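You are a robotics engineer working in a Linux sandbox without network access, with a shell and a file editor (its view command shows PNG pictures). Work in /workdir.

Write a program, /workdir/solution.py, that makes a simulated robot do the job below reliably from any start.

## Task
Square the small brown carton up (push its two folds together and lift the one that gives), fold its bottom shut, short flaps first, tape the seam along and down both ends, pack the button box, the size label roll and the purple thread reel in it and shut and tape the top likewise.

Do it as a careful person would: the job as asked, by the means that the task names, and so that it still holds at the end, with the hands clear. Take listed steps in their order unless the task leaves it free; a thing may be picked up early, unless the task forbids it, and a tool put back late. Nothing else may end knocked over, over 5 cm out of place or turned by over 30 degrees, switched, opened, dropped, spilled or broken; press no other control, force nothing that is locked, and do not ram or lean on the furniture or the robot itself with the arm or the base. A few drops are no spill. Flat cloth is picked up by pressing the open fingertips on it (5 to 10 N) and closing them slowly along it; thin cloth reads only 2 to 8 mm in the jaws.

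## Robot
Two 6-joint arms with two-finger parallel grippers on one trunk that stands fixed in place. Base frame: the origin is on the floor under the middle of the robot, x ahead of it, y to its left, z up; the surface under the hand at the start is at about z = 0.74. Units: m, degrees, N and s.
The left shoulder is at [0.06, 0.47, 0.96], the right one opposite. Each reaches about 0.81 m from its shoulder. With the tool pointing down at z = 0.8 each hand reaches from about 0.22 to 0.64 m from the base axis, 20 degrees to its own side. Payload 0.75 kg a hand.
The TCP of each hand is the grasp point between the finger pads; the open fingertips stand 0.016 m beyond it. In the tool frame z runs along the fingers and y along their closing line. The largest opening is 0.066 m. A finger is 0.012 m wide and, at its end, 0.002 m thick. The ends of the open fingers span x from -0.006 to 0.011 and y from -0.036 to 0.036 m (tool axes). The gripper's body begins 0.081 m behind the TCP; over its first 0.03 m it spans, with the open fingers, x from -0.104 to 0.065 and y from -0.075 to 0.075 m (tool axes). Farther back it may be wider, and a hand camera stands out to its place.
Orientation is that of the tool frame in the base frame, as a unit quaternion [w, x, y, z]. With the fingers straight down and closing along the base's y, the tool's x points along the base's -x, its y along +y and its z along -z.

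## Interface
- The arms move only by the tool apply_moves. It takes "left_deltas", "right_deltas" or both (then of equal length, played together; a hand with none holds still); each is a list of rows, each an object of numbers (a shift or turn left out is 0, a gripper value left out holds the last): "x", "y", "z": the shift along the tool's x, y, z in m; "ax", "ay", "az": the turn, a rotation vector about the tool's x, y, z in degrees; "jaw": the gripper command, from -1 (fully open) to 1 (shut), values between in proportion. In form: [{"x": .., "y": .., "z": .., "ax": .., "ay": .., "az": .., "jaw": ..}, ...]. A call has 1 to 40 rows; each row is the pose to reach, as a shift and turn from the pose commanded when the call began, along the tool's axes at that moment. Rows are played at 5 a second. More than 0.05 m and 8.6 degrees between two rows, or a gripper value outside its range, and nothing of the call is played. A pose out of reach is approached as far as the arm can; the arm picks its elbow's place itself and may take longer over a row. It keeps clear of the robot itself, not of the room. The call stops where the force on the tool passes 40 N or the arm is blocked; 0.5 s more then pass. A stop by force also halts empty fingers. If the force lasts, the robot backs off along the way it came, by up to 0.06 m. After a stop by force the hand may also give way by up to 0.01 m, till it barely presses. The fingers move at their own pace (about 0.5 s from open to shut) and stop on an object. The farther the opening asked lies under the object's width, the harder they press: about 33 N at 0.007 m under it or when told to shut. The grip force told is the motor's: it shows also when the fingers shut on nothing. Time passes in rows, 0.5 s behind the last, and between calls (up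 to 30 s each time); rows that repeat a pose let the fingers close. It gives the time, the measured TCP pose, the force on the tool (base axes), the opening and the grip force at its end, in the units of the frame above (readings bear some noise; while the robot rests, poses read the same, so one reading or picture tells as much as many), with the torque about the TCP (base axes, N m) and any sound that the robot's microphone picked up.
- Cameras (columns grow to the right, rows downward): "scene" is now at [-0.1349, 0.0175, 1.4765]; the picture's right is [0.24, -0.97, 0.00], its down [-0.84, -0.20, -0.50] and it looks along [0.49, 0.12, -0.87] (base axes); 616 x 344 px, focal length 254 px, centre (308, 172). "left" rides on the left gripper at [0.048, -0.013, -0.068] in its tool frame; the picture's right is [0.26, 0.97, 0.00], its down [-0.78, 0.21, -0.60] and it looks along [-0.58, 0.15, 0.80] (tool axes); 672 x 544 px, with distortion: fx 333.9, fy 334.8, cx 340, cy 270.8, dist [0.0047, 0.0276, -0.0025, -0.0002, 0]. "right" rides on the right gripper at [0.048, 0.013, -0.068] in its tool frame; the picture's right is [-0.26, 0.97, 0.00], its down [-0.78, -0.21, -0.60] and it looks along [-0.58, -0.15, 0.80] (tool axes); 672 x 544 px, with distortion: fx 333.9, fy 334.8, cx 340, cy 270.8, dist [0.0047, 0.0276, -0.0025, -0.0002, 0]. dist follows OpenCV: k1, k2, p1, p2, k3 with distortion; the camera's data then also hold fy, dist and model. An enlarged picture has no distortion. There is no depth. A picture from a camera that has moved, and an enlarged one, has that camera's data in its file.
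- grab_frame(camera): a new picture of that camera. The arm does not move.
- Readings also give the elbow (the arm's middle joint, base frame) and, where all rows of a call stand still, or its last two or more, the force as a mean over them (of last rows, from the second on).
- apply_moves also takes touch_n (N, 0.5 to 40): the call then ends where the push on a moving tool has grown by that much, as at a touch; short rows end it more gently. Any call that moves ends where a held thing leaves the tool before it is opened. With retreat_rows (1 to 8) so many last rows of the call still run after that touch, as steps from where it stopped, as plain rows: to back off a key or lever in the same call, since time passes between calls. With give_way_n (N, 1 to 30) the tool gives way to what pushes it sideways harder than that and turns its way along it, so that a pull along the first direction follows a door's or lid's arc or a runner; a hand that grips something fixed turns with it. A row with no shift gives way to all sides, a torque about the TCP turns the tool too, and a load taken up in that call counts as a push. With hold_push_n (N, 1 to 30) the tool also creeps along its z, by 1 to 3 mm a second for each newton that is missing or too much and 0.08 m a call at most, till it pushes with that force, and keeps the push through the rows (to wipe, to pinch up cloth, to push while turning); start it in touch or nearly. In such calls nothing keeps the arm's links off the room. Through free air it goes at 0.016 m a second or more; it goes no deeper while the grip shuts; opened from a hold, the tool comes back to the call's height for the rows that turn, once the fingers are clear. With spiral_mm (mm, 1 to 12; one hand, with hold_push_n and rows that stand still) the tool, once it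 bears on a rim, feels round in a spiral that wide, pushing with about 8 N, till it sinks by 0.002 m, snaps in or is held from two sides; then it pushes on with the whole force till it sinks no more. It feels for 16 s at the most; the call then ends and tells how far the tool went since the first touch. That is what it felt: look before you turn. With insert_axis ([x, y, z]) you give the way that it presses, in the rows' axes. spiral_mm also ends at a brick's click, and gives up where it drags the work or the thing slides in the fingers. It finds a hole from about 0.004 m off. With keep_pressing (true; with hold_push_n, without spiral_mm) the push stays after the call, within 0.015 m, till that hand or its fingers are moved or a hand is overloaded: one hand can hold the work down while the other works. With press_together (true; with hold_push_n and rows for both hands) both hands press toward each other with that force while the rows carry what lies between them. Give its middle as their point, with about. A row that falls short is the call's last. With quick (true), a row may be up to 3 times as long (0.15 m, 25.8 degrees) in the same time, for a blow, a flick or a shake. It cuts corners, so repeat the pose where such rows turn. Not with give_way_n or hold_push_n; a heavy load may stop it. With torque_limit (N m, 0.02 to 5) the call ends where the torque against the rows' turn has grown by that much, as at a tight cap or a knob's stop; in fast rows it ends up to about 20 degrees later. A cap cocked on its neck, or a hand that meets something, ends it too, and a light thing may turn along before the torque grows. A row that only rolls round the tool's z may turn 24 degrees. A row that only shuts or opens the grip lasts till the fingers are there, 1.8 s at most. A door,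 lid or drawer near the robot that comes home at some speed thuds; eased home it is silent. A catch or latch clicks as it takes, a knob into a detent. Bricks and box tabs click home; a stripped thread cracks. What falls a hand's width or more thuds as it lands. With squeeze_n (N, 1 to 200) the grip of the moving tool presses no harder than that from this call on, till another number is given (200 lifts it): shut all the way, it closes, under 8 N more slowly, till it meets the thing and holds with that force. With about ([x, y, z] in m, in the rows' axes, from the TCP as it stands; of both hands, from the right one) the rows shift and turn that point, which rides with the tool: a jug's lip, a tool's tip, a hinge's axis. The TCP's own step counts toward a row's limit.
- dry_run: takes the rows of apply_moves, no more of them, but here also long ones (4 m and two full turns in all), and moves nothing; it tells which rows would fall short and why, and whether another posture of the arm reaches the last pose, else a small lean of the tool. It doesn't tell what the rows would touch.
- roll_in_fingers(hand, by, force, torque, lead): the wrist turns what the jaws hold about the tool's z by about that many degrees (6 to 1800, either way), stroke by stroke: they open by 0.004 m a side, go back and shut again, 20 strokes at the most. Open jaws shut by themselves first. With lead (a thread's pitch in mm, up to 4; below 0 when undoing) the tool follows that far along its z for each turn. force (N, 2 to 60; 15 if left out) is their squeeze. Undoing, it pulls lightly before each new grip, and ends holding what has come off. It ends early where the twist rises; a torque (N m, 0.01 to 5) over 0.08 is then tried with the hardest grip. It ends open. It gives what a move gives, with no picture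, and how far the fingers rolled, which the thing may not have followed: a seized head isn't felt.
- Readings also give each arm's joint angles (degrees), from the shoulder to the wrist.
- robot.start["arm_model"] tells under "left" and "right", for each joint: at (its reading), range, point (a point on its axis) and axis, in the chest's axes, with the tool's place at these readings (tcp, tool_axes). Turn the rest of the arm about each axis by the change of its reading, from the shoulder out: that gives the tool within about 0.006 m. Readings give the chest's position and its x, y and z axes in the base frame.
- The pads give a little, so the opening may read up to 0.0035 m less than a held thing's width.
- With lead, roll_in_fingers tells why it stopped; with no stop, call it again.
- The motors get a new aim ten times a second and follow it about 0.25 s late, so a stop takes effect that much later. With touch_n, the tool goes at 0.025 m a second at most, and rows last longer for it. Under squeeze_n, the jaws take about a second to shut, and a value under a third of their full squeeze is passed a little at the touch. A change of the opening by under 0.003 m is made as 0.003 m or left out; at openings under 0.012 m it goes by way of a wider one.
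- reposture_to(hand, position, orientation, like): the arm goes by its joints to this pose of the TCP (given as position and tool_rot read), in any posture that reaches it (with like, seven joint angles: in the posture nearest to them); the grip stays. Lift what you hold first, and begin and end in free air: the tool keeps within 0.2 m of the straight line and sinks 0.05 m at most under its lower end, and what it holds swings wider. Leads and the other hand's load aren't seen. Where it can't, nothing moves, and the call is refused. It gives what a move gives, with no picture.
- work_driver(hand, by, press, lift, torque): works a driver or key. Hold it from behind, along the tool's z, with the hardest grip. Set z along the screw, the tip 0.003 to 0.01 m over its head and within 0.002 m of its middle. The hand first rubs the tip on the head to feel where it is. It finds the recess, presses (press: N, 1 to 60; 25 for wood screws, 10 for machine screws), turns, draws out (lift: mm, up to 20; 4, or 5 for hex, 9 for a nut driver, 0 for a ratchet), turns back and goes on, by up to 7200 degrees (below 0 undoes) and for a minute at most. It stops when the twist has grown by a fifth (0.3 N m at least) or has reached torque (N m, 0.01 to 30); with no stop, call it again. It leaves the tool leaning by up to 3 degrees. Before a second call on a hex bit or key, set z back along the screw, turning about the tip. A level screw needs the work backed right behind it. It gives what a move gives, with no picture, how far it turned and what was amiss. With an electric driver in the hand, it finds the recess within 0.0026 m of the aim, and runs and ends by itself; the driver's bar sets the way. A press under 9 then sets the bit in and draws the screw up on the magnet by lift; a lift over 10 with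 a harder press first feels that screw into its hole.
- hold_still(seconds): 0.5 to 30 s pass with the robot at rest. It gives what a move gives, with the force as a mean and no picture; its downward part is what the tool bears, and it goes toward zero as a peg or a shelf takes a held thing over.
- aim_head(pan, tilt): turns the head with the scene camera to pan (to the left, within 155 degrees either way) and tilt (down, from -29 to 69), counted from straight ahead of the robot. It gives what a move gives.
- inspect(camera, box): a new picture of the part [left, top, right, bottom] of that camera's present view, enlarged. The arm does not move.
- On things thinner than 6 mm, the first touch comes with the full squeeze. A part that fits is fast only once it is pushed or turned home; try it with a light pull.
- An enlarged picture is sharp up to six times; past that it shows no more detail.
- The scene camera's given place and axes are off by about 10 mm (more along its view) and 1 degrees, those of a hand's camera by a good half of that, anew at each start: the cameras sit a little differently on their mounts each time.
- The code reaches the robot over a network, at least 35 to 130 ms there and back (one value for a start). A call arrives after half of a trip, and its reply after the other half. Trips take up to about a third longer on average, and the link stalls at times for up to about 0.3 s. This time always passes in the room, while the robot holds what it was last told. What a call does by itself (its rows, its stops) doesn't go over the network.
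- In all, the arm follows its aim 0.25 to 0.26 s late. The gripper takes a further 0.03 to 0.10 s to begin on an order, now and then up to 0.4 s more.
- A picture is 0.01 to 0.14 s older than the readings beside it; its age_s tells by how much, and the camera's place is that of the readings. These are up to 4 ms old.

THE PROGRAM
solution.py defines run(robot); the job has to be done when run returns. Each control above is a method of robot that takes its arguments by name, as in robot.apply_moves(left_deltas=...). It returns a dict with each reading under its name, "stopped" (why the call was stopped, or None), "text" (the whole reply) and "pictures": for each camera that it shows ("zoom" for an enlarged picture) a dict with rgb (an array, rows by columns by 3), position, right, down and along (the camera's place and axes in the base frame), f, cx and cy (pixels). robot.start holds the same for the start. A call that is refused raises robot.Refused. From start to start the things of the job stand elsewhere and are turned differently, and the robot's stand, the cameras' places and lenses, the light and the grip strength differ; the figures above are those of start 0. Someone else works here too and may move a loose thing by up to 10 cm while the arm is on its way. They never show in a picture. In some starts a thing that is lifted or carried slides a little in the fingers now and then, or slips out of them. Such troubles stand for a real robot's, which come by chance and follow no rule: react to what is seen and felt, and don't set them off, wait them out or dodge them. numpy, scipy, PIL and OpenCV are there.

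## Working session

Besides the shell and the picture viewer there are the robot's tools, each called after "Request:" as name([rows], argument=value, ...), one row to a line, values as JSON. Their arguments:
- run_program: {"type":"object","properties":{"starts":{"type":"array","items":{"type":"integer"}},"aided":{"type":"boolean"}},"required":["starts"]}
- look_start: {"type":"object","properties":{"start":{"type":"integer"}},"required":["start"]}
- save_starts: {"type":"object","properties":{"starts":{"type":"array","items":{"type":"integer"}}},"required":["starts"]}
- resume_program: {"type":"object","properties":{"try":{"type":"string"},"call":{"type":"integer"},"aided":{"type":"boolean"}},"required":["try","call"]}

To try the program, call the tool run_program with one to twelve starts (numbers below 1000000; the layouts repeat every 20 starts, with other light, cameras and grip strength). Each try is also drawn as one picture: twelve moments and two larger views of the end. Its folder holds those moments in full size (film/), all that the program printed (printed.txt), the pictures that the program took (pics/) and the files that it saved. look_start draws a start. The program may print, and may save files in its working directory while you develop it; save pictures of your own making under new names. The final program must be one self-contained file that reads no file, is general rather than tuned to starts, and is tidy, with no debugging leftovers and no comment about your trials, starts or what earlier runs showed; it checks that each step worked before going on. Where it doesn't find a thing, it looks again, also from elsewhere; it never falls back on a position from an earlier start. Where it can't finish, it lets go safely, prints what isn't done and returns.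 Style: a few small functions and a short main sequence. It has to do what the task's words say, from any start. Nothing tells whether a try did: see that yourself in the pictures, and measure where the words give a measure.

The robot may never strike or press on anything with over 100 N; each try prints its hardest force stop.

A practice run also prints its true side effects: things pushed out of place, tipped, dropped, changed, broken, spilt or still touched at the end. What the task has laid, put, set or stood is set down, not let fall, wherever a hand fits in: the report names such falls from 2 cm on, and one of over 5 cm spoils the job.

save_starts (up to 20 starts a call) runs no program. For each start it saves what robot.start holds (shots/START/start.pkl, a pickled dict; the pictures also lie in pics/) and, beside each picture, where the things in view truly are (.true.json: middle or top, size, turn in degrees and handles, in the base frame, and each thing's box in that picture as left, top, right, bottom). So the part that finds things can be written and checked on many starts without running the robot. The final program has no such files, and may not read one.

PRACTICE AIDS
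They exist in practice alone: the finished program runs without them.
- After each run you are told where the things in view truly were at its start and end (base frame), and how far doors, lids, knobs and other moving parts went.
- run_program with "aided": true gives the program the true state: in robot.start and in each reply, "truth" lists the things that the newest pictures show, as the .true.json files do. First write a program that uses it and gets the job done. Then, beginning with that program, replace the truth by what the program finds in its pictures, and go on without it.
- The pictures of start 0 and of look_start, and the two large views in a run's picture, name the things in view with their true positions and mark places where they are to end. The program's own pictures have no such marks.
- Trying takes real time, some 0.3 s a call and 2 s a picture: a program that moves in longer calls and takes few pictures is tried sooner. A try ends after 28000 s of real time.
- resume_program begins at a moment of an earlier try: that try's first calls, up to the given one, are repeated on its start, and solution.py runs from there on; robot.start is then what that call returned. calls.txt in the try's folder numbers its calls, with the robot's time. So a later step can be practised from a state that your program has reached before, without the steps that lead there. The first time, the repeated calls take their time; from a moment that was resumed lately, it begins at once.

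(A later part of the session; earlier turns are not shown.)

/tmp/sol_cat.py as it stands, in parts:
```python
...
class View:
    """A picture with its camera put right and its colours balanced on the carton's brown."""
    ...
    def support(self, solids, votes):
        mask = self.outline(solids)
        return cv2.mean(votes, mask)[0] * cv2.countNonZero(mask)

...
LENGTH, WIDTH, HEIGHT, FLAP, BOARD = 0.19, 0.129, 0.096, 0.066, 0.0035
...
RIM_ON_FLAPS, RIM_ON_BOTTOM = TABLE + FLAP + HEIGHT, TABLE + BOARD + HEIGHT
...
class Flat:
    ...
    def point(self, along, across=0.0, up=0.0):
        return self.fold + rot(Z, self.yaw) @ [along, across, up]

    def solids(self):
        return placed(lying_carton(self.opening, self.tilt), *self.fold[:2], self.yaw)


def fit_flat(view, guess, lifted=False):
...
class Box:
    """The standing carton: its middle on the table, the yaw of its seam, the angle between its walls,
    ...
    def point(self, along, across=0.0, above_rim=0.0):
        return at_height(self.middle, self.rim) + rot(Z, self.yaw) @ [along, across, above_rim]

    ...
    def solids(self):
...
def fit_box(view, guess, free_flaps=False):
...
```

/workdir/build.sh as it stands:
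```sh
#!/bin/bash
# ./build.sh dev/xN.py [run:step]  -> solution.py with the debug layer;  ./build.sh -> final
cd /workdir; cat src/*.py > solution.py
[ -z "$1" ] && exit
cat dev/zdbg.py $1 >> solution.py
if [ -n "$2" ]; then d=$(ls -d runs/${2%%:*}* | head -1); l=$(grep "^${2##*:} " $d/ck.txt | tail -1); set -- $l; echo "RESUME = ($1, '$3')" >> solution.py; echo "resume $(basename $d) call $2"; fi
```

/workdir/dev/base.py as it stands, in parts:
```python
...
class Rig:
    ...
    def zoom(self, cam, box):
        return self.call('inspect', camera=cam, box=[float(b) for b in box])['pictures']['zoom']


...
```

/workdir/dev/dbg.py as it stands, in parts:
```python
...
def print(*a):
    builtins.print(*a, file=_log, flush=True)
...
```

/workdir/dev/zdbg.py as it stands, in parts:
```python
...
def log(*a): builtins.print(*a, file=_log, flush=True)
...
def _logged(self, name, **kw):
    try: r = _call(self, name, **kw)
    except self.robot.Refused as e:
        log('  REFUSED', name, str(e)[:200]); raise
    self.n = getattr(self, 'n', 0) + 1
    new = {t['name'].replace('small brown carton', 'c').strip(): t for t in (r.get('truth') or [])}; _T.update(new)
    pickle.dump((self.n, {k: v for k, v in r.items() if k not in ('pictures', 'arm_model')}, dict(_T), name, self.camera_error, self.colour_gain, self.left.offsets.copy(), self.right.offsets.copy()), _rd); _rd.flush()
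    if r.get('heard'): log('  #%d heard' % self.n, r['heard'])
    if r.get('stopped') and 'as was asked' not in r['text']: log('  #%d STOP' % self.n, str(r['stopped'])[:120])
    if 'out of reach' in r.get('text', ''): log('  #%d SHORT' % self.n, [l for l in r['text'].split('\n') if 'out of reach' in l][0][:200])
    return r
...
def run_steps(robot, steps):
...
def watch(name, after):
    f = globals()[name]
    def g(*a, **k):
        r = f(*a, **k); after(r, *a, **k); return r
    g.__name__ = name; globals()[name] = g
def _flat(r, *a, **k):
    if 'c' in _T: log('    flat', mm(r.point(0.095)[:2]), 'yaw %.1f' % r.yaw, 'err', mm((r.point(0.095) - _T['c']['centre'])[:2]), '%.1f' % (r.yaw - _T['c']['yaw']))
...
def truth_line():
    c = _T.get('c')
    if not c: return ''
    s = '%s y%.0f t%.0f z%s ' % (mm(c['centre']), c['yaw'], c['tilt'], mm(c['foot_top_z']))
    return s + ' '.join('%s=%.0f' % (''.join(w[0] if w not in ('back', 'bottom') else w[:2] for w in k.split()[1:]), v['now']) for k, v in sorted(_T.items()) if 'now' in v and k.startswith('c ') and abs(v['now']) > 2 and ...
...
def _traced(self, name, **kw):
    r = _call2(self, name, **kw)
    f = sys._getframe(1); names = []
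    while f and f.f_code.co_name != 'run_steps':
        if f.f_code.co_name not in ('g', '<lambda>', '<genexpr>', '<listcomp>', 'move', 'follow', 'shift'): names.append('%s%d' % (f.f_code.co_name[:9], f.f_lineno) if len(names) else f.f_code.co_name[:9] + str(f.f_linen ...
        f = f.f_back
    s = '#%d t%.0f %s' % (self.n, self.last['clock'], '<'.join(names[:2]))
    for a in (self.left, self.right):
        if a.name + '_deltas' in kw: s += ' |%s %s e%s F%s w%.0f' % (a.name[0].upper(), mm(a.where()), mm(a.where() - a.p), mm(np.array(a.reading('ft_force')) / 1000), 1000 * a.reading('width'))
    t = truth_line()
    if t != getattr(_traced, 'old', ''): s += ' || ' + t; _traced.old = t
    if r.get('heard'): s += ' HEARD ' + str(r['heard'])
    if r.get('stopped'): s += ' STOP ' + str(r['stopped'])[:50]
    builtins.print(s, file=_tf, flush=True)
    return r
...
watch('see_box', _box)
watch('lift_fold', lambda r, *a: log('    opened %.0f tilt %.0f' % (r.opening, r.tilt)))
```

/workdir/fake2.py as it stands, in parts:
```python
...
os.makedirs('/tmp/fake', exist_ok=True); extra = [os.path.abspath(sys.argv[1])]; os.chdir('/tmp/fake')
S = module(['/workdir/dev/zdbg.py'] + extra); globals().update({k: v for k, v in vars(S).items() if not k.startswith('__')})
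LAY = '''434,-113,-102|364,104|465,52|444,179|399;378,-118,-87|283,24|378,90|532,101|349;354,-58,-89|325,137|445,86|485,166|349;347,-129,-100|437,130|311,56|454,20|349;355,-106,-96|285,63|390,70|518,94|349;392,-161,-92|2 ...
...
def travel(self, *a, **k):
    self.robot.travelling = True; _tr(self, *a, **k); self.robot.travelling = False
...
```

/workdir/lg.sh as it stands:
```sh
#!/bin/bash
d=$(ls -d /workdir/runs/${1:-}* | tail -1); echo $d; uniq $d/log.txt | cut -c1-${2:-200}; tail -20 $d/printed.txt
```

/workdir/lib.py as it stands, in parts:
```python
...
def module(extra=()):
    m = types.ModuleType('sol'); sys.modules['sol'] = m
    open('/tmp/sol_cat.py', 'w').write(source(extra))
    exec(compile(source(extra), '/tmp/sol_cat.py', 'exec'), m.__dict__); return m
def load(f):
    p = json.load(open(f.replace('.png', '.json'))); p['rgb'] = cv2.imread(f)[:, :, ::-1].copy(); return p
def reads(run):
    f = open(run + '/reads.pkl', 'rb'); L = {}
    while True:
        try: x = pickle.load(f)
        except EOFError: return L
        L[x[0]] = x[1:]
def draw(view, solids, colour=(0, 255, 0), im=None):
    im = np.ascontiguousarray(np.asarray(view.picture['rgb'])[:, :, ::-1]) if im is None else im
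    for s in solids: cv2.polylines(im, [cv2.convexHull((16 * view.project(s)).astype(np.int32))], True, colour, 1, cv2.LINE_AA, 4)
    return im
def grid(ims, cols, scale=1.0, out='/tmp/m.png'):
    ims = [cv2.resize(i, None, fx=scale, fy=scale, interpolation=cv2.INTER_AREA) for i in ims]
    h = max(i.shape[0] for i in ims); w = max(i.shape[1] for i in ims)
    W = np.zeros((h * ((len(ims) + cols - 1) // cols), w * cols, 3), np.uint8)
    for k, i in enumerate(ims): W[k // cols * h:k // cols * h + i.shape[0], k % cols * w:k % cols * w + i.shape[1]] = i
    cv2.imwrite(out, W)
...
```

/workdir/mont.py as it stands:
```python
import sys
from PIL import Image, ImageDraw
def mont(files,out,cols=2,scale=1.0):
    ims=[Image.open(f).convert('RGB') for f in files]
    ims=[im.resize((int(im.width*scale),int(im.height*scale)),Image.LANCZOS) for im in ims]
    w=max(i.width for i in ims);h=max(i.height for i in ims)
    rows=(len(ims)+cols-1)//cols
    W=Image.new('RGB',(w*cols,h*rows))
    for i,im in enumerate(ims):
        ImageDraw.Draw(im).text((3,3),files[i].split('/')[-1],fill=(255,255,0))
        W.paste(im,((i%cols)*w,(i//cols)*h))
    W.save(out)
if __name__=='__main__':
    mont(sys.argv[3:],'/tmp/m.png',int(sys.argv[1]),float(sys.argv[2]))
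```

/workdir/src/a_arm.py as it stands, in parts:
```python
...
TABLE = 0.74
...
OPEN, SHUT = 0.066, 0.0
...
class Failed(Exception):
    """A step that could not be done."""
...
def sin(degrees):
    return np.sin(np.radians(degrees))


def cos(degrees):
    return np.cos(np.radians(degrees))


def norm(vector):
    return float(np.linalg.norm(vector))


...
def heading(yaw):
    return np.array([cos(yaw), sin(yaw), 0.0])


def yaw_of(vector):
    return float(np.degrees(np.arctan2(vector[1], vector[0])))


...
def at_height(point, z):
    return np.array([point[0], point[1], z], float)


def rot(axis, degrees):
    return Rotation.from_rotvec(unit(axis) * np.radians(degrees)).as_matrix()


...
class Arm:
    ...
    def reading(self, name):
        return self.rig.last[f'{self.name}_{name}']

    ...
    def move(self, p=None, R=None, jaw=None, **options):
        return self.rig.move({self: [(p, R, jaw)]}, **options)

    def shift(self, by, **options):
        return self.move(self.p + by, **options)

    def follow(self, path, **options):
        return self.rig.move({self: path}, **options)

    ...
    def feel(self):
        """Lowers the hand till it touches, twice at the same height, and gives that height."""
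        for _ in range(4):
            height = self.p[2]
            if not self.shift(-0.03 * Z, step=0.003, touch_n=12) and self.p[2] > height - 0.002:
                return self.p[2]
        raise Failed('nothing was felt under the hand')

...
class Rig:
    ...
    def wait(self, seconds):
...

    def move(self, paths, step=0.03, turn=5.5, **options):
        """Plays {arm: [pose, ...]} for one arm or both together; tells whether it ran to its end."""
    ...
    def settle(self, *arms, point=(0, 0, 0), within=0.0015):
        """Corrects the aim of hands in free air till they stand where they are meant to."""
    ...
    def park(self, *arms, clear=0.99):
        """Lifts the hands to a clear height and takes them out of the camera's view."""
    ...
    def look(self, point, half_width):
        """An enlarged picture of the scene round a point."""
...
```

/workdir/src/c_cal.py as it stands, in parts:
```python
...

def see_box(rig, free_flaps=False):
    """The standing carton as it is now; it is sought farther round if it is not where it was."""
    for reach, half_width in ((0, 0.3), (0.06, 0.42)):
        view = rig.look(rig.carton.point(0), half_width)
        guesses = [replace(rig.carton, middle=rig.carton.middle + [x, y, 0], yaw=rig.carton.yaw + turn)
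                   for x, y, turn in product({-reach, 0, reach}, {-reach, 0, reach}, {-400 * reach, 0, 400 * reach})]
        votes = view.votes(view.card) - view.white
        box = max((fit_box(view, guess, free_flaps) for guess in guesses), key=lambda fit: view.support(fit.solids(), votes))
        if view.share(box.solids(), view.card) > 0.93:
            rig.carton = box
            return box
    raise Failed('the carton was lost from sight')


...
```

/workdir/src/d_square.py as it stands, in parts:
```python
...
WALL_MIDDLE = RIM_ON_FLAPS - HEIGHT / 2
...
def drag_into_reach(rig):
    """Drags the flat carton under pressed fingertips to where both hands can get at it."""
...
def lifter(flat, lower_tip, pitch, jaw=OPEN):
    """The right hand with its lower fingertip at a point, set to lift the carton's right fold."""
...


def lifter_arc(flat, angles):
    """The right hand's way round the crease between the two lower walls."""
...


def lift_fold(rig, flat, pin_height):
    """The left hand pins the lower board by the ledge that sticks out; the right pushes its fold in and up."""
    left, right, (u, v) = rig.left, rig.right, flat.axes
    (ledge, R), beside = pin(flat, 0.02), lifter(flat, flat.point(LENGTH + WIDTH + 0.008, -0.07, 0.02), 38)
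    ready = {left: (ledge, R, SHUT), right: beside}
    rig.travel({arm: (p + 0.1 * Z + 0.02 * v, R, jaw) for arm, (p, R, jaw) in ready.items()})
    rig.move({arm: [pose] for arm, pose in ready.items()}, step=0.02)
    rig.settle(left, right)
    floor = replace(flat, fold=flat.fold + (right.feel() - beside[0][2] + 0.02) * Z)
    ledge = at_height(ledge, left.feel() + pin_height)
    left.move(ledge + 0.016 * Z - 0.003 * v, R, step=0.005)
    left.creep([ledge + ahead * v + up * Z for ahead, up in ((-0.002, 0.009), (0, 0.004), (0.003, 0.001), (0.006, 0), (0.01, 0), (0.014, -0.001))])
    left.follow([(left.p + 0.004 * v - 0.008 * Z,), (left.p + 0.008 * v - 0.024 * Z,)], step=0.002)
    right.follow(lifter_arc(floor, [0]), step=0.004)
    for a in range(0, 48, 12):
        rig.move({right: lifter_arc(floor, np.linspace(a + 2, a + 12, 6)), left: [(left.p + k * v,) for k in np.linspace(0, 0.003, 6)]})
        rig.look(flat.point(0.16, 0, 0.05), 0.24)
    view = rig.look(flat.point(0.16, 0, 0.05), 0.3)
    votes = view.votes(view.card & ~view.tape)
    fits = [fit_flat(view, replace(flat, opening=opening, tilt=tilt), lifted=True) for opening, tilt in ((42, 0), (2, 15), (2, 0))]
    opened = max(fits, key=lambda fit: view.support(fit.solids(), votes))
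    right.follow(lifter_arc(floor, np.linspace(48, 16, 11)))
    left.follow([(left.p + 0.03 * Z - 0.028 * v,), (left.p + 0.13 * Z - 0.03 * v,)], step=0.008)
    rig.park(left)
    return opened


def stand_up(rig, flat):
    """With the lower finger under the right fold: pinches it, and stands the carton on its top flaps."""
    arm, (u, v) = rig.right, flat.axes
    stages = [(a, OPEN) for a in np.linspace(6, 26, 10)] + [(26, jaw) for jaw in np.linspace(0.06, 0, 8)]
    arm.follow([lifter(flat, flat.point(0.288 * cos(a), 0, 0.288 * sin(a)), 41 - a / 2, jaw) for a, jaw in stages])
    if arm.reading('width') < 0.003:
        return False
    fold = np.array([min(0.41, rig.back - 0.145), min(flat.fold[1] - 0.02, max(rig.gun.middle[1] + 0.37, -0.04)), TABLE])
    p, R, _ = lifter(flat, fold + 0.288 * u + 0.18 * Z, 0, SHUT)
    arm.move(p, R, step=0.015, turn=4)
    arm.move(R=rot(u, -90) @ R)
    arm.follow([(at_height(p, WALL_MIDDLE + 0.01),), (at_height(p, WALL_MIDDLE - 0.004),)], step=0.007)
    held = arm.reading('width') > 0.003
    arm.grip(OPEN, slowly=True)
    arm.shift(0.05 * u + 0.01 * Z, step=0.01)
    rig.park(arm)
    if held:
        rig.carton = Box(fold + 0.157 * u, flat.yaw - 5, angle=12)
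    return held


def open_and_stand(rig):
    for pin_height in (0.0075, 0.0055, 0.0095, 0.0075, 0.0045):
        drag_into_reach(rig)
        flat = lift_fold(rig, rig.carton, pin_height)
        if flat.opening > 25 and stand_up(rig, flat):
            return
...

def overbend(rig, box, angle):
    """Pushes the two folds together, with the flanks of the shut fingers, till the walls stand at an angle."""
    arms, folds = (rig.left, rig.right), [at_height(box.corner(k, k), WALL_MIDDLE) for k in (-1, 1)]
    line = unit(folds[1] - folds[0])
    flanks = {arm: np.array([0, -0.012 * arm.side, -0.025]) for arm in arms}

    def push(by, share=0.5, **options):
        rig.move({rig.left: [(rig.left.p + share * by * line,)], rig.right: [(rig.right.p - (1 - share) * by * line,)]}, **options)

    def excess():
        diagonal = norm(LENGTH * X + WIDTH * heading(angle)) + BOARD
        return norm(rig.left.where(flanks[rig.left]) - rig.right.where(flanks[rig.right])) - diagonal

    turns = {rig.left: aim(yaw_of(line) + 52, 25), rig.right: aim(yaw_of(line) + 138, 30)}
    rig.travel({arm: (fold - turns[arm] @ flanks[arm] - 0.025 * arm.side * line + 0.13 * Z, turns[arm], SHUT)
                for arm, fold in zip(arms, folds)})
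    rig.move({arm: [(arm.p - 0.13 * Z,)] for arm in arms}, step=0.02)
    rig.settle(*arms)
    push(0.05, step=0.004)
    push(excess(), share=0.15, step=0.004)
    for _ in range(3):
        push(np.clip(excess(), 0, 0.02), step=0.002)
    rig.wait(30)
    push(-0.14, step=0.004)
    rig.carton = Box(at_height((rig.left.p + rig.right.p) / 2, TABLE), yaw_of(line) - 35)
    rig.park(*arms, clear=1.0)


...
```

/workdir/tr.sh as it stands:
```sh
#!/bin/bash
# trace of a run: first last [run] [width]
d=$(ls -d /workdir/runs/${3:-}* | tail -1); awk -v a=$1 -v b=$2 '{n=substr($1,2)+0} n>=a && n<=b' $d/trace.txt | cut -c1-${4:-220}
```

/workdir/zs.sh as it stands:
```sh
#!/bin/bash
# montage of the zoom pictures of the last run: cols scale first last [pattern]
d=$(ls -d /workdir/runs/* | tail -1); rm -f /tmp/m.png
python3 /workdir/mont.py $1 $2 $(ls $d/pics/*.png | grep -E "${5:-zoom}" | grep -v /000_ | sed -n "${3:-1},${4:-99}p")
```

View /tmp/m.png

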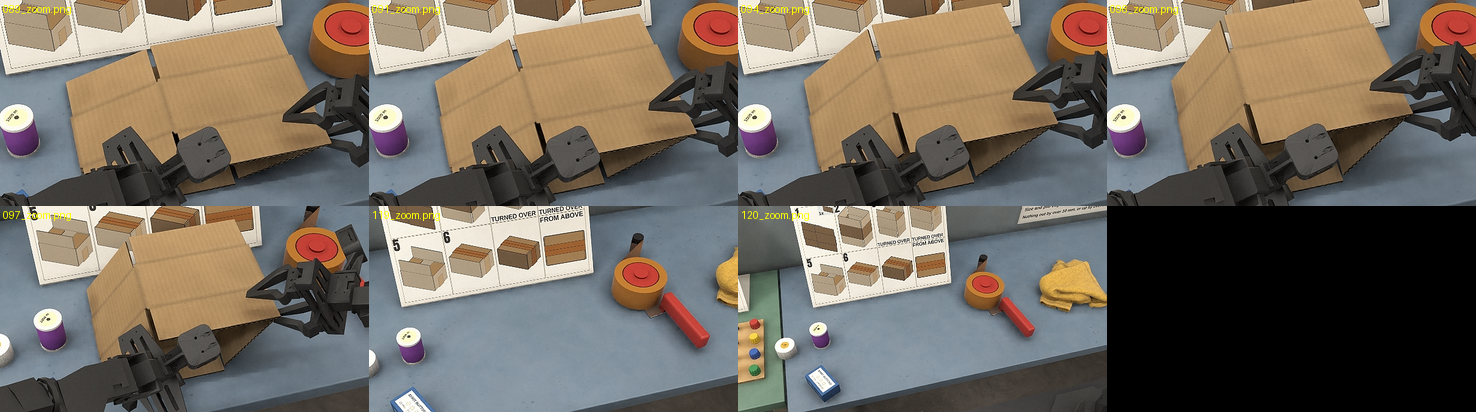

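```bash
cd /workdir; python3 - <<'E'
s=open('src/d_square.py').read()
a=s.index("    right.follow(lifter_arc(floor, [0]), step=0.004)"); b=s.index("def overbend")
s=s[:a]+'''    right.follow(lifter_arc(floor, [0]), step=0.004)
    rig.move({right: lifter_arc(floor, np.linspace(2, 48, 24)), left: [(left.p + k * v,) for k in np.linspace(0, 0.012, 24)]})
    opened = see_lifted(rig, flat).opening > 35
    if opened:
        rig.wait(30)
    right.follow(lifter_arc(floor, np.linspace(48, 12 * opened, 14)))
    right.shift(0.05 * u + 0.015 * Z, step=0.01)
    left.follow([(left.p + 0.024 * Z - 0.016 * v,), (left.p + 0.04 * Z - 0.03 * v,), (left.p + 0.13 * Z - 0.03 * v,)], step=0.006)
    rig.park(left, right)
    return opened


def stand_up(rig, flat):
    """Pinches the right fold and stands the carton on its top flaps, its far end first so that it comes to stand level."""
    arm, (u, v) = rig.right, flat.axes
    diagonal = norm(LENGTH * X + WIDTH * heading(flat.opening))
    stages = [(diagonal + 0.02, 4, OPEN)] + [(diagonal - 0.028, a, OPEN) for a in np.linspace(4, 26, 10)]
    stages += [(diagonal - 0.028, 26, jaw) for jaw in np.linspace(0.06, 0, 10)]
    path = [lifter(flat, flat.point(r * cos(a), 0, r * sin(a)), 41 - a / 2, jaw) for r, a, jaw in stages]
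    rig.travel({arm: (path[0][0] + 0.08 * Z, *path[0][1:])})
    arm.move(path[0][0], step=0.015)
    rig.settle(arm, within=0.003)
    arm.follow(path, step=0.01)
    fold = np.array([min(0.45, rig.back - 0.145), min(flat.fold[1] - 0.02, max(rig.gun.middle[1] + 0.37, -0.04)), TABLE])
    if arm.reading('width') > 0.003:
        p, R, _ = lifter(flat, fold + 0.288 * u + 0.19 * Z, 0, SHUT)
        arm.move(p, R, step=0.015, turn=4)
        arm.move(R=rot(v, -7) @ rot(u, -90) @ R)
        arm.move(at_height(p, WALL_MIDDLE + 0.015), step=0.005)
        arm.feel()
    held = arm.reading('width') > 0.003
    arm.follow([(None, None, jaw) for jaw in np.arange(0.004, 0.036, 0.0032).repeat(2)] + [(None, None, OPEN)])
    arm.shift(0.06 * u + 0.01 * Z, step=0.01)
    rig.park(arm)
    if held:
        rig.carton = Box(fold + 0.157 * u, flat.yaw - 8, angle=20)
    return held


def open_and_stand(rig):
    for pin_height in (0.007, 0.0055, 0.009, 0.007, 0.0045):
        drag_into_reach(rig)
        if lift_fold(rig, rig.carton, pin_height) and stand_up(rig, see_lifted(rig, rig.carton)):
            return
    raise Failed('the carton would not open')


'''+s[b:]
open('src/d_square.py','w').write(s)
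s=open('src/c_cal.py').read()
s=s.replace('''def see_box(rig''','''def see_lifted(rig, flat):
    """The lying carton, which may be opened or tilted."""
    view = rig.look(flat.point(0.16, 0, 0.05), 0.3)
    votes = view.votes(view.card & ~view.tape)
    fits = [fit_flat(view, replace(flat, opening=opening, tilt=tilt), lifted=True) for opening, tilt in ((48, 0), (22, 0), (2, 15))]
    return max(fits, key=lambda fit: view.support(fit.solids(), votes))


def see_box(rig''')
open('src/c_cal.py','w').write(s)
s=open('dev/zdbg.py').read()
s=s.replace("watch('lift_fold', lambda r, *a: log('    opened %.0f tilt %.0f' % (r.opening, r.tilt)))","watch('see_lifted', lambda r, *a: (log('    opened %.0f tilt %.0f' % (r.opening, r.tilt), truth_line()), _flat(r)))")
s=s.replace("if r.get('stopped') and 'as was asked' not in r['text']","if r.get('stopped') and 'touch_n' not in kw")
s=s.replace("s += ' STOP ' + str(r['stopped'])[:50]","s += ' STOP ' + ('touch' if 'touch_n' in kw else str(r['stopped'])[:90])")
open('dev/zdbg.py','w').write(s)
E
cat > dev/x3.py <<'E'
TEST = [survey, calibrate, find_everything, open_and_stand, square_up, set_in_place, fold_short_flaps, fold_long_flaps]
def run(robot): run_steps(robot, TEST)
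E
python3 fake2.py dev/x3.py; ./build.sh dev/x3.py 051:3
```

```text
t=408
park                 L reach          -4 lay 13 @L reach | lays 13 lines L reach
3open_and_stand      L table           3 lay 7 @840 | lays 0,1,2,3,4,5,6,7,8,9,10,11,12,13,14,15,16,17,18,19 lines 840,842
3open_and_stand      L button box    -14 lay 1 @842 | lays 1,4,5,6,7,9,17,19 lines 839,840,842,848
3open_and_stand      R gun            -5 lay 2 @863 | lays 2,7 lines 836,861,863
3open_and_stand      L q2             -1 lay 13 @842 | lays 12,13 lines 840,842,848
3open_and_stand      L deck            0 lay 18 @838 | lays 18 lines 838,839
resume 051_start6 call 53
```

Request:
resume_program(try="051_start6", call=53, aided=true)

```text
start 6: the program ran to its end; ended at 510 s after 144 calls; force stops 0; side effects: none; picture: runs/054_start6/film.png
truly, at the start (base frame, m): small brown carton middle [0.477, -0.115, 0.742], turned -90.0 degrees; button box middle [0.369, 0.05, 0.756], turned -152.0 degrees; small brown carton inside top [0.435, -0.115, 0.808], turned -90.0 degrees; size label roll middle [0.498, 0.131, 0.755], turned 73.0 degrees; purple thread reel middle [0.507, 0.04, 0.769], turned -40.0 degrees; small brown carton left bottom flap middle [0.4, -0.085, 0.748], turned to 0.0 degrees (shut 90.0, open 0.0); small brown carton front bottom flap middle [0.396, -0.115, 0.742], turned to 0.0 degrees (shut 90.0, open 0.0); small brown carton back bottom flap middle [0.396, -0.245, 0.75], turned to 0.0 degrees (shut 90.0, open 0.0); green thumb knob middle [0.449, 0.21, 0.757], turned -90.0 degrees; small brown carton left wall middle [0.477, -0.085, 0.748], turned to 2.0 degrees (shut 90.0, open 0.0); blue thumb knob middle [0.501, 0.21, 0.757], turned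 -90.0 degrees; tension spring middle [0.449, 0.26, 0.757], turned -90.0 degrees; small brown carton back wall middle [0.477, -0.245, 0.75], turned to 178.0 degrees (shut 90.0, open 0.0); tension spring middle [0.501, 0.26, 0.757], turned -90.0 degrees; yellow thumb knob middle [0.553, 0.21, 0.757], turned -90.0 degrees; spring peg board middle [0.527, 0.235, 0.747], turned -90.0 degrees
truly, at the end (base frame, m): small brown carton middle [0.393, -0.145, 0.854], turned -46.0 degrees; button box middle [0.369, 0.05, 0.756], turned -152.0 degrees; small brown carton inside top [0.441, -0.098, 0.896], turned -46.0 degrees; size label roll middle [0.498, 0.131, 0.755], turned 73.0 degrees; purple thread reel middle [0.507, 0.04, 0.769], turned -40.0 degrees; tension spring middle [0.449, 0.26, 0.757], turned -90.0 degrees; eyelet bar middle [0.462, 0.44, 0.75], turned -88.0 degrees; green thumb knob middle [0.449, 0.21, 0.757], turned -90.0 degrees; blue thumb knob middle [0.501, 0.21, 0.757], turned -90.0 degrees; red tape gun middle [0.527, -0.456, 0.769], turned 10.0 degrees; small brown carton front bottom flap middle [0.393, -0.144, 0.935], turned to 1.5 degrees (shut 90.0, open 0.0); spring peg board middle [0.527, 0.235, 0.747], turned -90.0 degrees; yellow t-shirt middle [0.536, -0.707, 0.763], its own corners (two of the hem, then the upper outer ends) [[0.447, -0.727, 0.742], [0.517, -0.786, 0.755], [0.591, -0.795, 0.751], [0.501, -0.606, 0.741]], the middle of its top edge [0.643, -0.74, 0.754], 24% lying open
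truly, parts that move: small brown carton left bottom flap turns from 90 (shut) to 0 (open) degrees: 0 at the start, 0 to 146.6 on the way, 89.1 at the end; small brown carton front bottom flap turns from 90 (shut) to 0 (open) degrees: 0 at the start, -1.8 to 1.5 on the way, 1.5 at the end; small brown carton back bottom flap turns from 90 (shut) to 0 (open) degrees: 0 at the start, -1.3 to 90.4 on the way, 53.1 at the end; small brown carton left wall turns from 90 (shut) to 0 (open) degrees: 2 at the start, 2 to 135 on the way, 87 at the end; small brown carton back wall turns from 90 (shut) to 0 (open) degrees: 178 at the start, 45 to 178 on the way, 93 at the end; small brown carton right bottom flap turns from 90 (shut) to 0 (open) degrees: -0 at the start, -1.4 to 144 on the way, 89.1 at the end; small brown carton right wall turns from 90 (shut) to 0 (open) degrees: 2 at the start, 2 to 135 on the way, 87 at the end; small brown carton back top flap turns from 90 (shut) to 0 (open) degrees: 0 at the start, 0 to 3 on the way, 0.1 at the end
```

```bash
cd /workdir; ./lg.sh | head -50; ./tr.sh 73 130 "" 170 | grep -v "park\|look\|travel\|settle"; ./zs.sh 4 0.6 2 17
```

```text
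/workdir/runs/054_start6
== 3 open_and_stand #53 t=58
    flat (477 -114) yaw -90.4 err (0 1) -0.4
    opened 52 tilt 0 (493 -125 742) y-89 t0 z(740 744) lw=51 rbof=6
    flat (496 -126) yaw -89.6 err (3 -1) -0.6
    opened 23 tilt -1 (491 -113 742) y-90 t0 z(740 744) lw=23
    flat (493 -114) yaw -90.3 err (2 -1) -0.3
     true (455 -124 854) yaw -98.0 tilt 90 z [0.806, 0.902];babof=-1.1 batf=1.2 baw=167.7 lw=12.3 rbof=1.2 rw=12.3
== 4 square_up #100 t=196
    box #101 (464 -189) yaw -99.4 angle 14.2 flaps [0. 0.] err (3 0) -1.4 true angle 12.3
    box #118 (467 -138) yaw -114.3 angle 88.9 flaps [0. 0.] err (12 -8) 18.7 true angle 97.0
     true (402 -91 854) yaw -133.0 tilt 90 z [0.806, 0.902];babof=-1.1 batf=0.8 baw=83.0 lw=97.0 rbof=1.1 rtf=-1.3 rw=97.0
== 5 set_in_place #118 t=265
    box #119 (465 -137) yaw -115.7 angle 90.2 flaps [0. 0.] err (9 -7) 17.3 true angle 97.0
    box #131 (386 -159) yaw -33.0 angle 86.4 flaps [0. 0.] err (0 3) 0.0 true angle 90.7
    box #142 (406 -135) yaw -29.2 angle 80.8 flaps [0. 0.] err (4 0) -0.2 true angle 83.2
     true (363 -189 854) yaw -29.0 tilt 90 z [0.806, 0.902];babof=-1.1 batf=0.8 baw=96.8 lw=83.2 rtf=-1.3 rw=83.2
== 6 fold_short_flaps #142 t=321
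    box #143 (406 -135) yaw -29.1 angle 80.8 flaps [0. 0.] err (4 0) -0.1 true angle 83.2
    box #163 (386 -136) yaw -34.1 angle 81.7 flaps [0. 0.] err (-3 2) -0.1 true angle 87.0
  #178 STOP stopped in row 7 (right hand): the held thing left the tool; the commanded pose is now the measured one
     true (352 -181 854) yaw -42.0 tilt 90 z [0.806, 0.902];batf=1.0 baw=91.0 fbof=-1.3 ftf=0.7 lbof=88.4 lw=89.0 rbof=86.6 rtf=-1.2 rw=89.0
== 7 fold_long_flaps #184 t=468
    box #185 (397 -131) yaw -42.4 angle 86.2 flaps [0. 0.] err (-1 1) -0.4 true angle 89.0
     true (393 -145 854) yaw -46.0 tilt 90 z [0.806, 0.902];babof=53.1 baw=93.0 fbof=1.5 ftf=0.6 lbof=89.1 lw=87.0 rbof=89.1 rtf=-1.2 rw=87.0
== end #196 t=509
#74 t125 wait274<lift_fold842 || (495 -125 743) y-89 t0 z(741 745) lbof=2 lw=52 rbof=6
#75 t128 lift_fold843<open_and_880 |R (407 -299 793) e(1 0 2) F(-2 0 5) w66 || (495 -125 742) y-89 t0 z(740 744) lw=25
#76 t130 lift_fold844<open_and_880 |R (404 -348 809) e(-1 1 3) F(0 0 -6) w66
#77 t136 lift_fold845<open_and_880 |L (361 -123 851) e(2 3 -7) F(0 0 -6) w0 || (491 -113 742) y-90 t0 z(740 744) lw=23
#84 t152 stand_up858<open_and_880 |R (489 -330 784) e(-3 0 -5) F(-5 -1 4) w66
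#86 t159 stand_up860<open_and_880 |R (492 -266 879) e(-1 0 -3) F(1 0 4) w40 || (491 -103 771) y-90 t18 z(740 802) lw=23
#87 t161 stand_up860<open_and_880 |R (492 -275 863) e(-1 0 -2) F(2 1 4) w8 || (492 -92 780) y-90 t24 z(740 821) 
#88 t163 stand_up864<open_and_880 |R (449 -327 928) e(0 1 -2) F(1 1 2) w8 || (448 -126 918) y-90 t2 z(912 924) 
#89 t167 stand_up865<open_and_880 |R (448 -330 927) e(-1 -2 -3) F(-8 0 -1) w8 || (442 -134 875) y-91 t90 z(802 948) 
#90 t170 stand_up866<open_and_880 |R (448 -329 868) e(-1 -1 -1) F(0 -1 3) w8 || (443 -124 860) y-91 t90 z(806 914) 
#91 t173 feel223<stand_up867 |R (451 -328 848) e(3 0 9) F(-2 -2 14) w8 || (446 -123 854) y-91 t92 z(806 902) 
#92 t175 feel223<stand_up867 |R (454 -326 822) e(6 2 13) F(0 -2 16) w8 || (450 -123 854) y-91 t91 z(806 902) batf=3
#93 t178 feel223<stand_up867 |R (455 -326 805) e(6 2 26) F(0 0 3) w8 || (450 -123 854) y-91 t90 z(806 902)  STOP touch
#94 t179 feel223<stand_up867 |R (455 -326 805) e(0 0 30) F(-6 1 5) w8 STOP touch
#95 t184 stand_up869<open_and_880 |R (457 -326 805) e(2 0 1) F(1 -1 -3) w66 || (455 -124 854) y-98 t90 z(806 902) lw=12
#96 t186 stand_up870<open_and_880 |R (457 -386 817) e(2 0 3) F(0 1 -5) w66
#104 t206 overbend901<square_up919 |L (495 -9 833) e(-4 3 -10) F(-6 6 5) w0 |R (475 -366 836) e(-3 0 -6) F(0 0 4) w0
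#108 t211 push892<overbend903 |L (501 -33 848) e(4 4 4) F(-6 10 4) w0 |R (481 -345 843) e(2 -4 1) F(0 -4 -6) w0 || (455 -125 854) y-99 t90 z(806 902) lw=13
#109 t217 push892<overbend904 |L (504 -49 844) e(8 7 1) F(-7 10 3) w0 |R (487 -237 839) e(1 -7 -3) F(-5 -6 3) w0 || (403 -117 860) y-134 t93 z(811 908) lw=111
#110 t220 push892<overbend904 |L (506 -54 845) e(10 9 1) F(-4 8 5) w0 |R (488 -197 837) e(0 -7 -4) F(-6 -6 4) w0 || (398 -114 854) y-142 t90 z(806 902) lw=131
#111 t221 push892<overbend906 |L (509 -56 845) e(13 12 1) F(-5 11 4) w0 |R (487 -192 837) e(-1 -6 -4) F(-7 -8 3) w0 || (400 -112 854) y-144 t90 z(806 902) lw=133
#112 t222 push892<overbend906 |L (510 -57 845) e(14 12 2) F(-6 11 4) w0 |R (487 -191 837) e(-1 -6 -4) F(-6 -7 4) w0 || (400 -112 854) y-145 t90 z(806 902) lw=134
#113 t223 push892<overbend906 |L (510 -57 845) e(14 12 2) F(-4 10 5) w0 |R (486 -190 838) e(-1 -6 -4) F(-7 -7 4) w0
#114 t253 wait274<overbend907 || (401 -111 854) y-146 t90 z(806 902) lw=135
#115 t258 push892<overbend908 |L (499 1 845) e(-1 -1 2) F(7 -9 -6) w0 |R (482 -255 840) e(-2 -1 -2) F(6 4 -6) w0 || (402 -91 854) y-133 t90 z(806 902) lw=97
#122 t275 set_in_pl953 |R (421 -224 922) e(-3 -1 -6) F(1 0 3) w50
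#125 t280 grip231<set_in_pl955 |R (426 -224 928) e(2 -1 0) F(-4 -2 0) w2 || (370 -93 854) y-117 t90 z(806 902) lw=93
#126 t286 set_in_pl956 |R (493 -182 928) e(3 -2 0) F(5 3 7) w2 || (351 -216 854) y-34 t90 z(806 902) batf=2 lw=91
#127 t288 grip231<set_in_pl957 |R (492 -182 928) e(3 -1 0) F(2 1 1) w45 || (350 -218 854) y-33 t90 z(806 902) lw=91
#128 t290 set_in_pl958 |R (493 -181 996) e(4 0 -2) F(-13 -9 -6) w45
```

View /tmp/m.png

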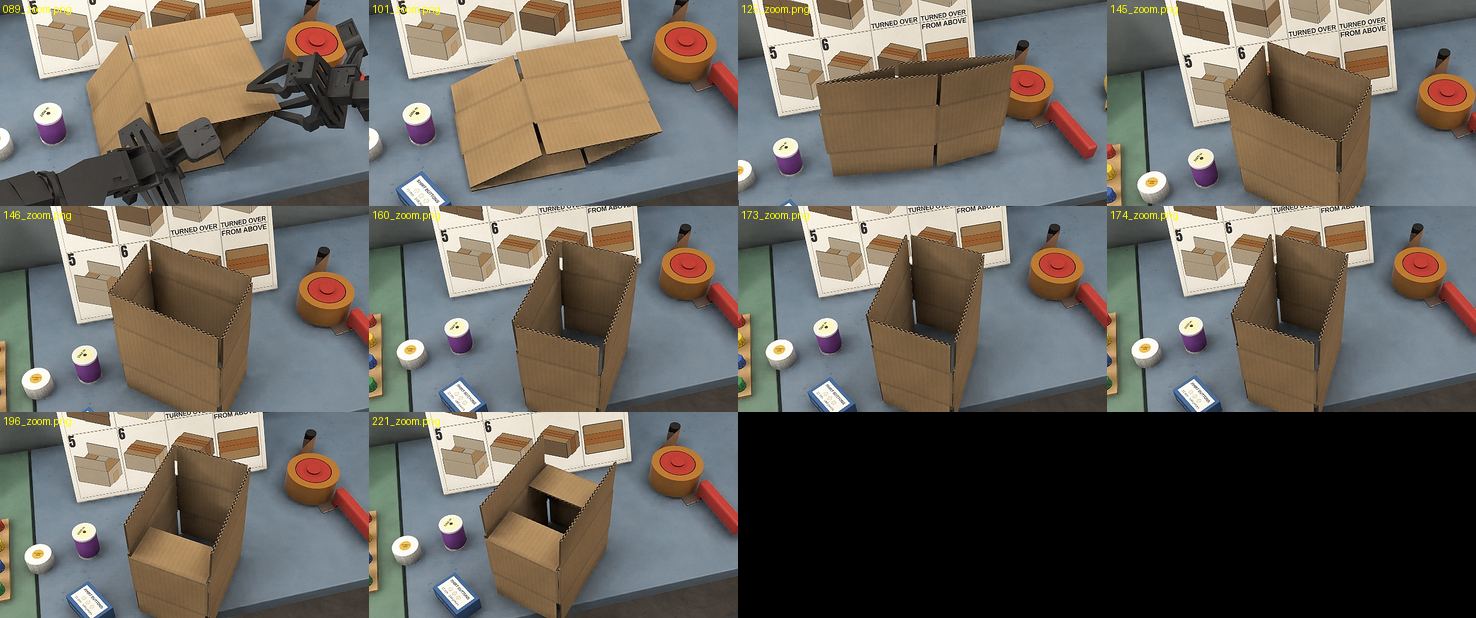

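```bash
cd /workdir; ./tr.sh 131 196 "" 175 | grep -v "park\|look\|travel\|settle"; cat > t/box.py <<'E'
import sys; sys.path.insert(0,'/workdir'); from lib import *
S=module(); globals().update({k:v for k,v in vars(S).items() if not k.startswith('__')})
def cases(run):
    d=sorted(glob.glob('/workdir/runs/%s*'%run))[0]; R=reads(d); pics=sorted(glob.glob(d+'/pics/*zoom.png')); looks=[n for n in sorted(R) if R[n][2]=='inspect']
    for n,f in zip(looks[::-1],pics[::-1]):
        r,T,name,ce,gain,*_=R[n]
        if 'c back wall' not in T or abs(T['c']['tilt']-90)>3: continue
        c=np.array(T['c']['centre']); b=np.array(T['c back wall']['centre']); m=(c+b)/2; yaw=T['c']['yaw']
        lat=(b-c); ang=(yaw_of(lat)-yaw)%180
        up='bottom' if T['c']['centre'][2]>0.82 else 'top'
        fl=lambda w: T.get('c %s %s flap'%(w,up),{}).get('now',0)
        flip=(lat@heading(yaw+90)<0)
        lw=np.array(T['c left wall']['centre']); swap=(lw-m)@heading(yaw)>0
        lf=(fl('front'),fl('back'))[::-1 if flip else 1]; sf=(fl('left'),fl('right'))[::-1 if swap else 1]
        yield n,View(load(f),ce,gain),Box(at_height(m,TABLE),yaw,ang,RIM_ON_FLAPS if up=='bottom' else RIM_ON_BOTTOM,lf,sf)
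if __name__=='__main__':
    ims=[]
    for n,v,b in cases(sys.argv[1]):
        votes=v.votes(v.card)-v.white; fit=fit_box(v,b)
        print(n,'true %.0f fit %.0f'%(v.support(b.solids(),votes),v.support(fit.solids(),votes)),(1000*(fit.middle-b.middle)[:2]).round(),round(fit.yaw-b.yaw,1),round(fit.angle-b.angle,1))
        im=np.ascontiguousarray(np.asarray(v.picture['rgb'])[:,:,::-1]); im[v.card]=im[v.card]//2+np.uint8([0,0,100]); ims.append(draw(v,fit.solids(),(255,0,0),draw(v,b.solids(),im=im)))
    grid(ims[-6:],3,0.8)
E
python3 t/box.py 054
```

```text
#133 t304 set_in_pl953 |R (462 -212 920) e(-3 -1 -8) F(1 1 2) w50
#136 t308 grip231<set_in_pl955 |R (467 -212 928) e(1 -1 0) F(-8 -4 0) w2 || (344 -211 854) y-34 t90 z(806 902) lw=88
#137 t310 set_in_pl956 |R (492 -183 928) e(2 -2 0) F(4 3 7) w2 || (363 -189 854) y-29 t90 z(806 902) lw=83
#138 t313 grip231<set_in_pl957 |R (491 -183 929) e(1 -2 1) F(-2 -1 0) w45
#139 t315 set_in_pl958 |R (493 -182 997) e(3 -1 -1) F(-13 -10 -5) w45
#145 t329 fold_shor981<fold_shor1004 |R (329 -77 934) e(-2 -2 -7) F(0 1 4) w45
#148 t333 grip231<fold_shor983 |R (332 -75 940) e(1 0 -1) F(-6 -8 0) w2 || (361 -190 854) y-30 t90 z(806 902) lw=83
#149 t336 fold_shor984<fold_shor1004 |R (361 -98 919) e(3 0 5) F(-8 -4 5) w2 || (358 -195 854) y-35 t90 z(806 902) lbof=58 lw=86
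#150 t340 fold_shor985<fold_shor1004 |R (379 -111 883) e(2 2 6) F(8 7 4) w40 || (358 -197 854) y-36 t90 z(806 902) lbof=116 lw=87
#151 t342 fold_shor986<fold_shor1004 |R (378 -113 935) e(1 0 -3) F(1 1 -5) w40 || (357 -199 854) y-36 t90 z(806 902) lbof=58 lw=87
#152 t343 fold_shor988<fold_shor1004 |R (341 -83 941) e(1 0 -2) F(0 1 -4) w66
#155 t347 fold_shor990<fold_shor1004 |R (339 -82 868) e(0 1 4) F(0 2 6) w66 || (356 -199 854) y-36 t90 z(806 902) lbof=128 lw=87
#157 t350 grip231<fold_shor992 |R (340 -84 862) e(0 -1 -2) F(0 0 5) w29 || (356 -197 854) y-35 t90 z(806 902) lbof=145 lw=87
#158 t381 wait274<fold_shor993 || (356 -197 854) y-35 t90 z(806 902) lbof=147 lw=87
#159 t383 grip231<fold_shor994 |R (340 -85 861) e(0 -2 -3) F(3 4 2) w50 || (352 -194 854) y-35 t90 z(806 902) lbof=133 lw=87
#160 t387 fold_shor995<fold_shor1004 |R (340 -85 929) e(1 -2 -5) F(1 1 -5) w50 || (348 -191 854) y-34 t90 z(806 902) lbof=89 lw=87
#165 t402 fold_shor981<fold_shor1004 |R (472 -177 933) e(-1 -1 -8) F(0 0 2) w45
#168 t406 grip231<fold_shor983 |R (473 -176 942) e(0 0 1) F(-3 -3 0) w2 || (346 -168 854) y-43 t90 z(806 902) lbof=89 lw=92
#169 t408 fold_shor984<fold_shor1004 |R (446 -148 923) e(-1 5 9) F(0 1 8) w2 || (346 -170 854) y-42 t90 z(806 903) lbof=89 lw=91 rbof=58
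#170 t412 fold_shor985<fold_shor1004 |R (432 -138 885) e(3 -2 8) F(-7 -5 6) w40 || (344 -168 854) y-42 t90 z(806 902) lbof=89 lw=90 rbof=114
#171 t414 fold_shor986<fold_shor1004 |R (430 -138 936) e(1 -2 -1) F(0 1 -5) w40 || (340 -167 854) y-42 t90 z(806 902) lbof=89 lw=90 rbof=57
#172 t415 fold_shor988<fold_shor1004 |R (464 -170 945) e(0 -2 2) F(-11 -8 -2) w66
#174 t419 fold_shor990<fold_shor1004 |R (463 -167 868) e(-1 2 4) F(0 0 6) w66 || (340 -166 854) y-42 t90 z(806 902) lbof=89 lw=90 rbof=126
#178 t424 grip231<fold_shor992 |R (466 -172 862) e(1 -4 -2) F(-1 -2 0) w29 || (345 -175 854) y-42 t90 z(806 902) lbof=88 lw=90 rbof=144 STOP stopped in row 7 (right hand): the
#179 t454 wait274<fold_shor993
#180 t456 grip231<fold_shor994 |R (465 -171 862) e(0 1 0) F(6 5 -2) w50 || (347 -176 854) y-42 t90 z(806 902) lbof=88 lw=89 rbof=131
#181 t460 fold_shor995<fold_shor1004 |R (466 -173 933) e(0 -1 1) F(2 0 -4) w50 || (352 -181 854) y-42 t90 z(806 902) lbof=88 lw=89 rbof=87
#187 t474 fold_long1017 |L (465 -58 927) e(-2 2 -13) F(1 0 4) w0 |R (324 -203 935) e(-4 -2 -5) F(0 1 4) w0
#192 t484 fold_long1019 |L (423 -120 918) e(11 2 24) F(2 2 12) w0 |R (382 -136 898) e(-1 5 5) F(-6 -4 9) w0 || (391 -141 854) y-51 t90 z(806 902) babof=90 lbof=90 lw=87 rbof=9
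#193 t499 wait274<fold_long1020 || (391 -141 854) y-51 t90 z(806 902) babof=90 batf=2 lbof=90 lw=87 rbof=90
#194 t503 fold_long1021 |L (413 -122 972) e(2 0 -2) F(1 -2 -6) w0 |R (383 -139 971) e(0 1 -3) F(3 0 -5) w0 || (393 -145 854) y-46 t90 z(806 902) babof=53 lbof=89 lw=87 rbof=89
185 true 36987 fit 37454 [-1.  2.] 0.3 -3.1
163 true 42953 fit 43443 [3. 0.] -0.2 -1.9
143 true 39861 fit 40492 [3. 0.] -0.3 -3.3
142 true 40398 fit 40986 [3. 0.] 0.0 -2.5
131 true 42396 fit 42813 [4. 0.] 0.5 -1.2
119 true 50268 fit 50958 [2. 0.] -0.3 1.6
118 true 50337 fit 50958 [3. 0.] -0.6 1.9
101 true 49524 fit 50172 [2. 0.] -1.2 -0.6
```

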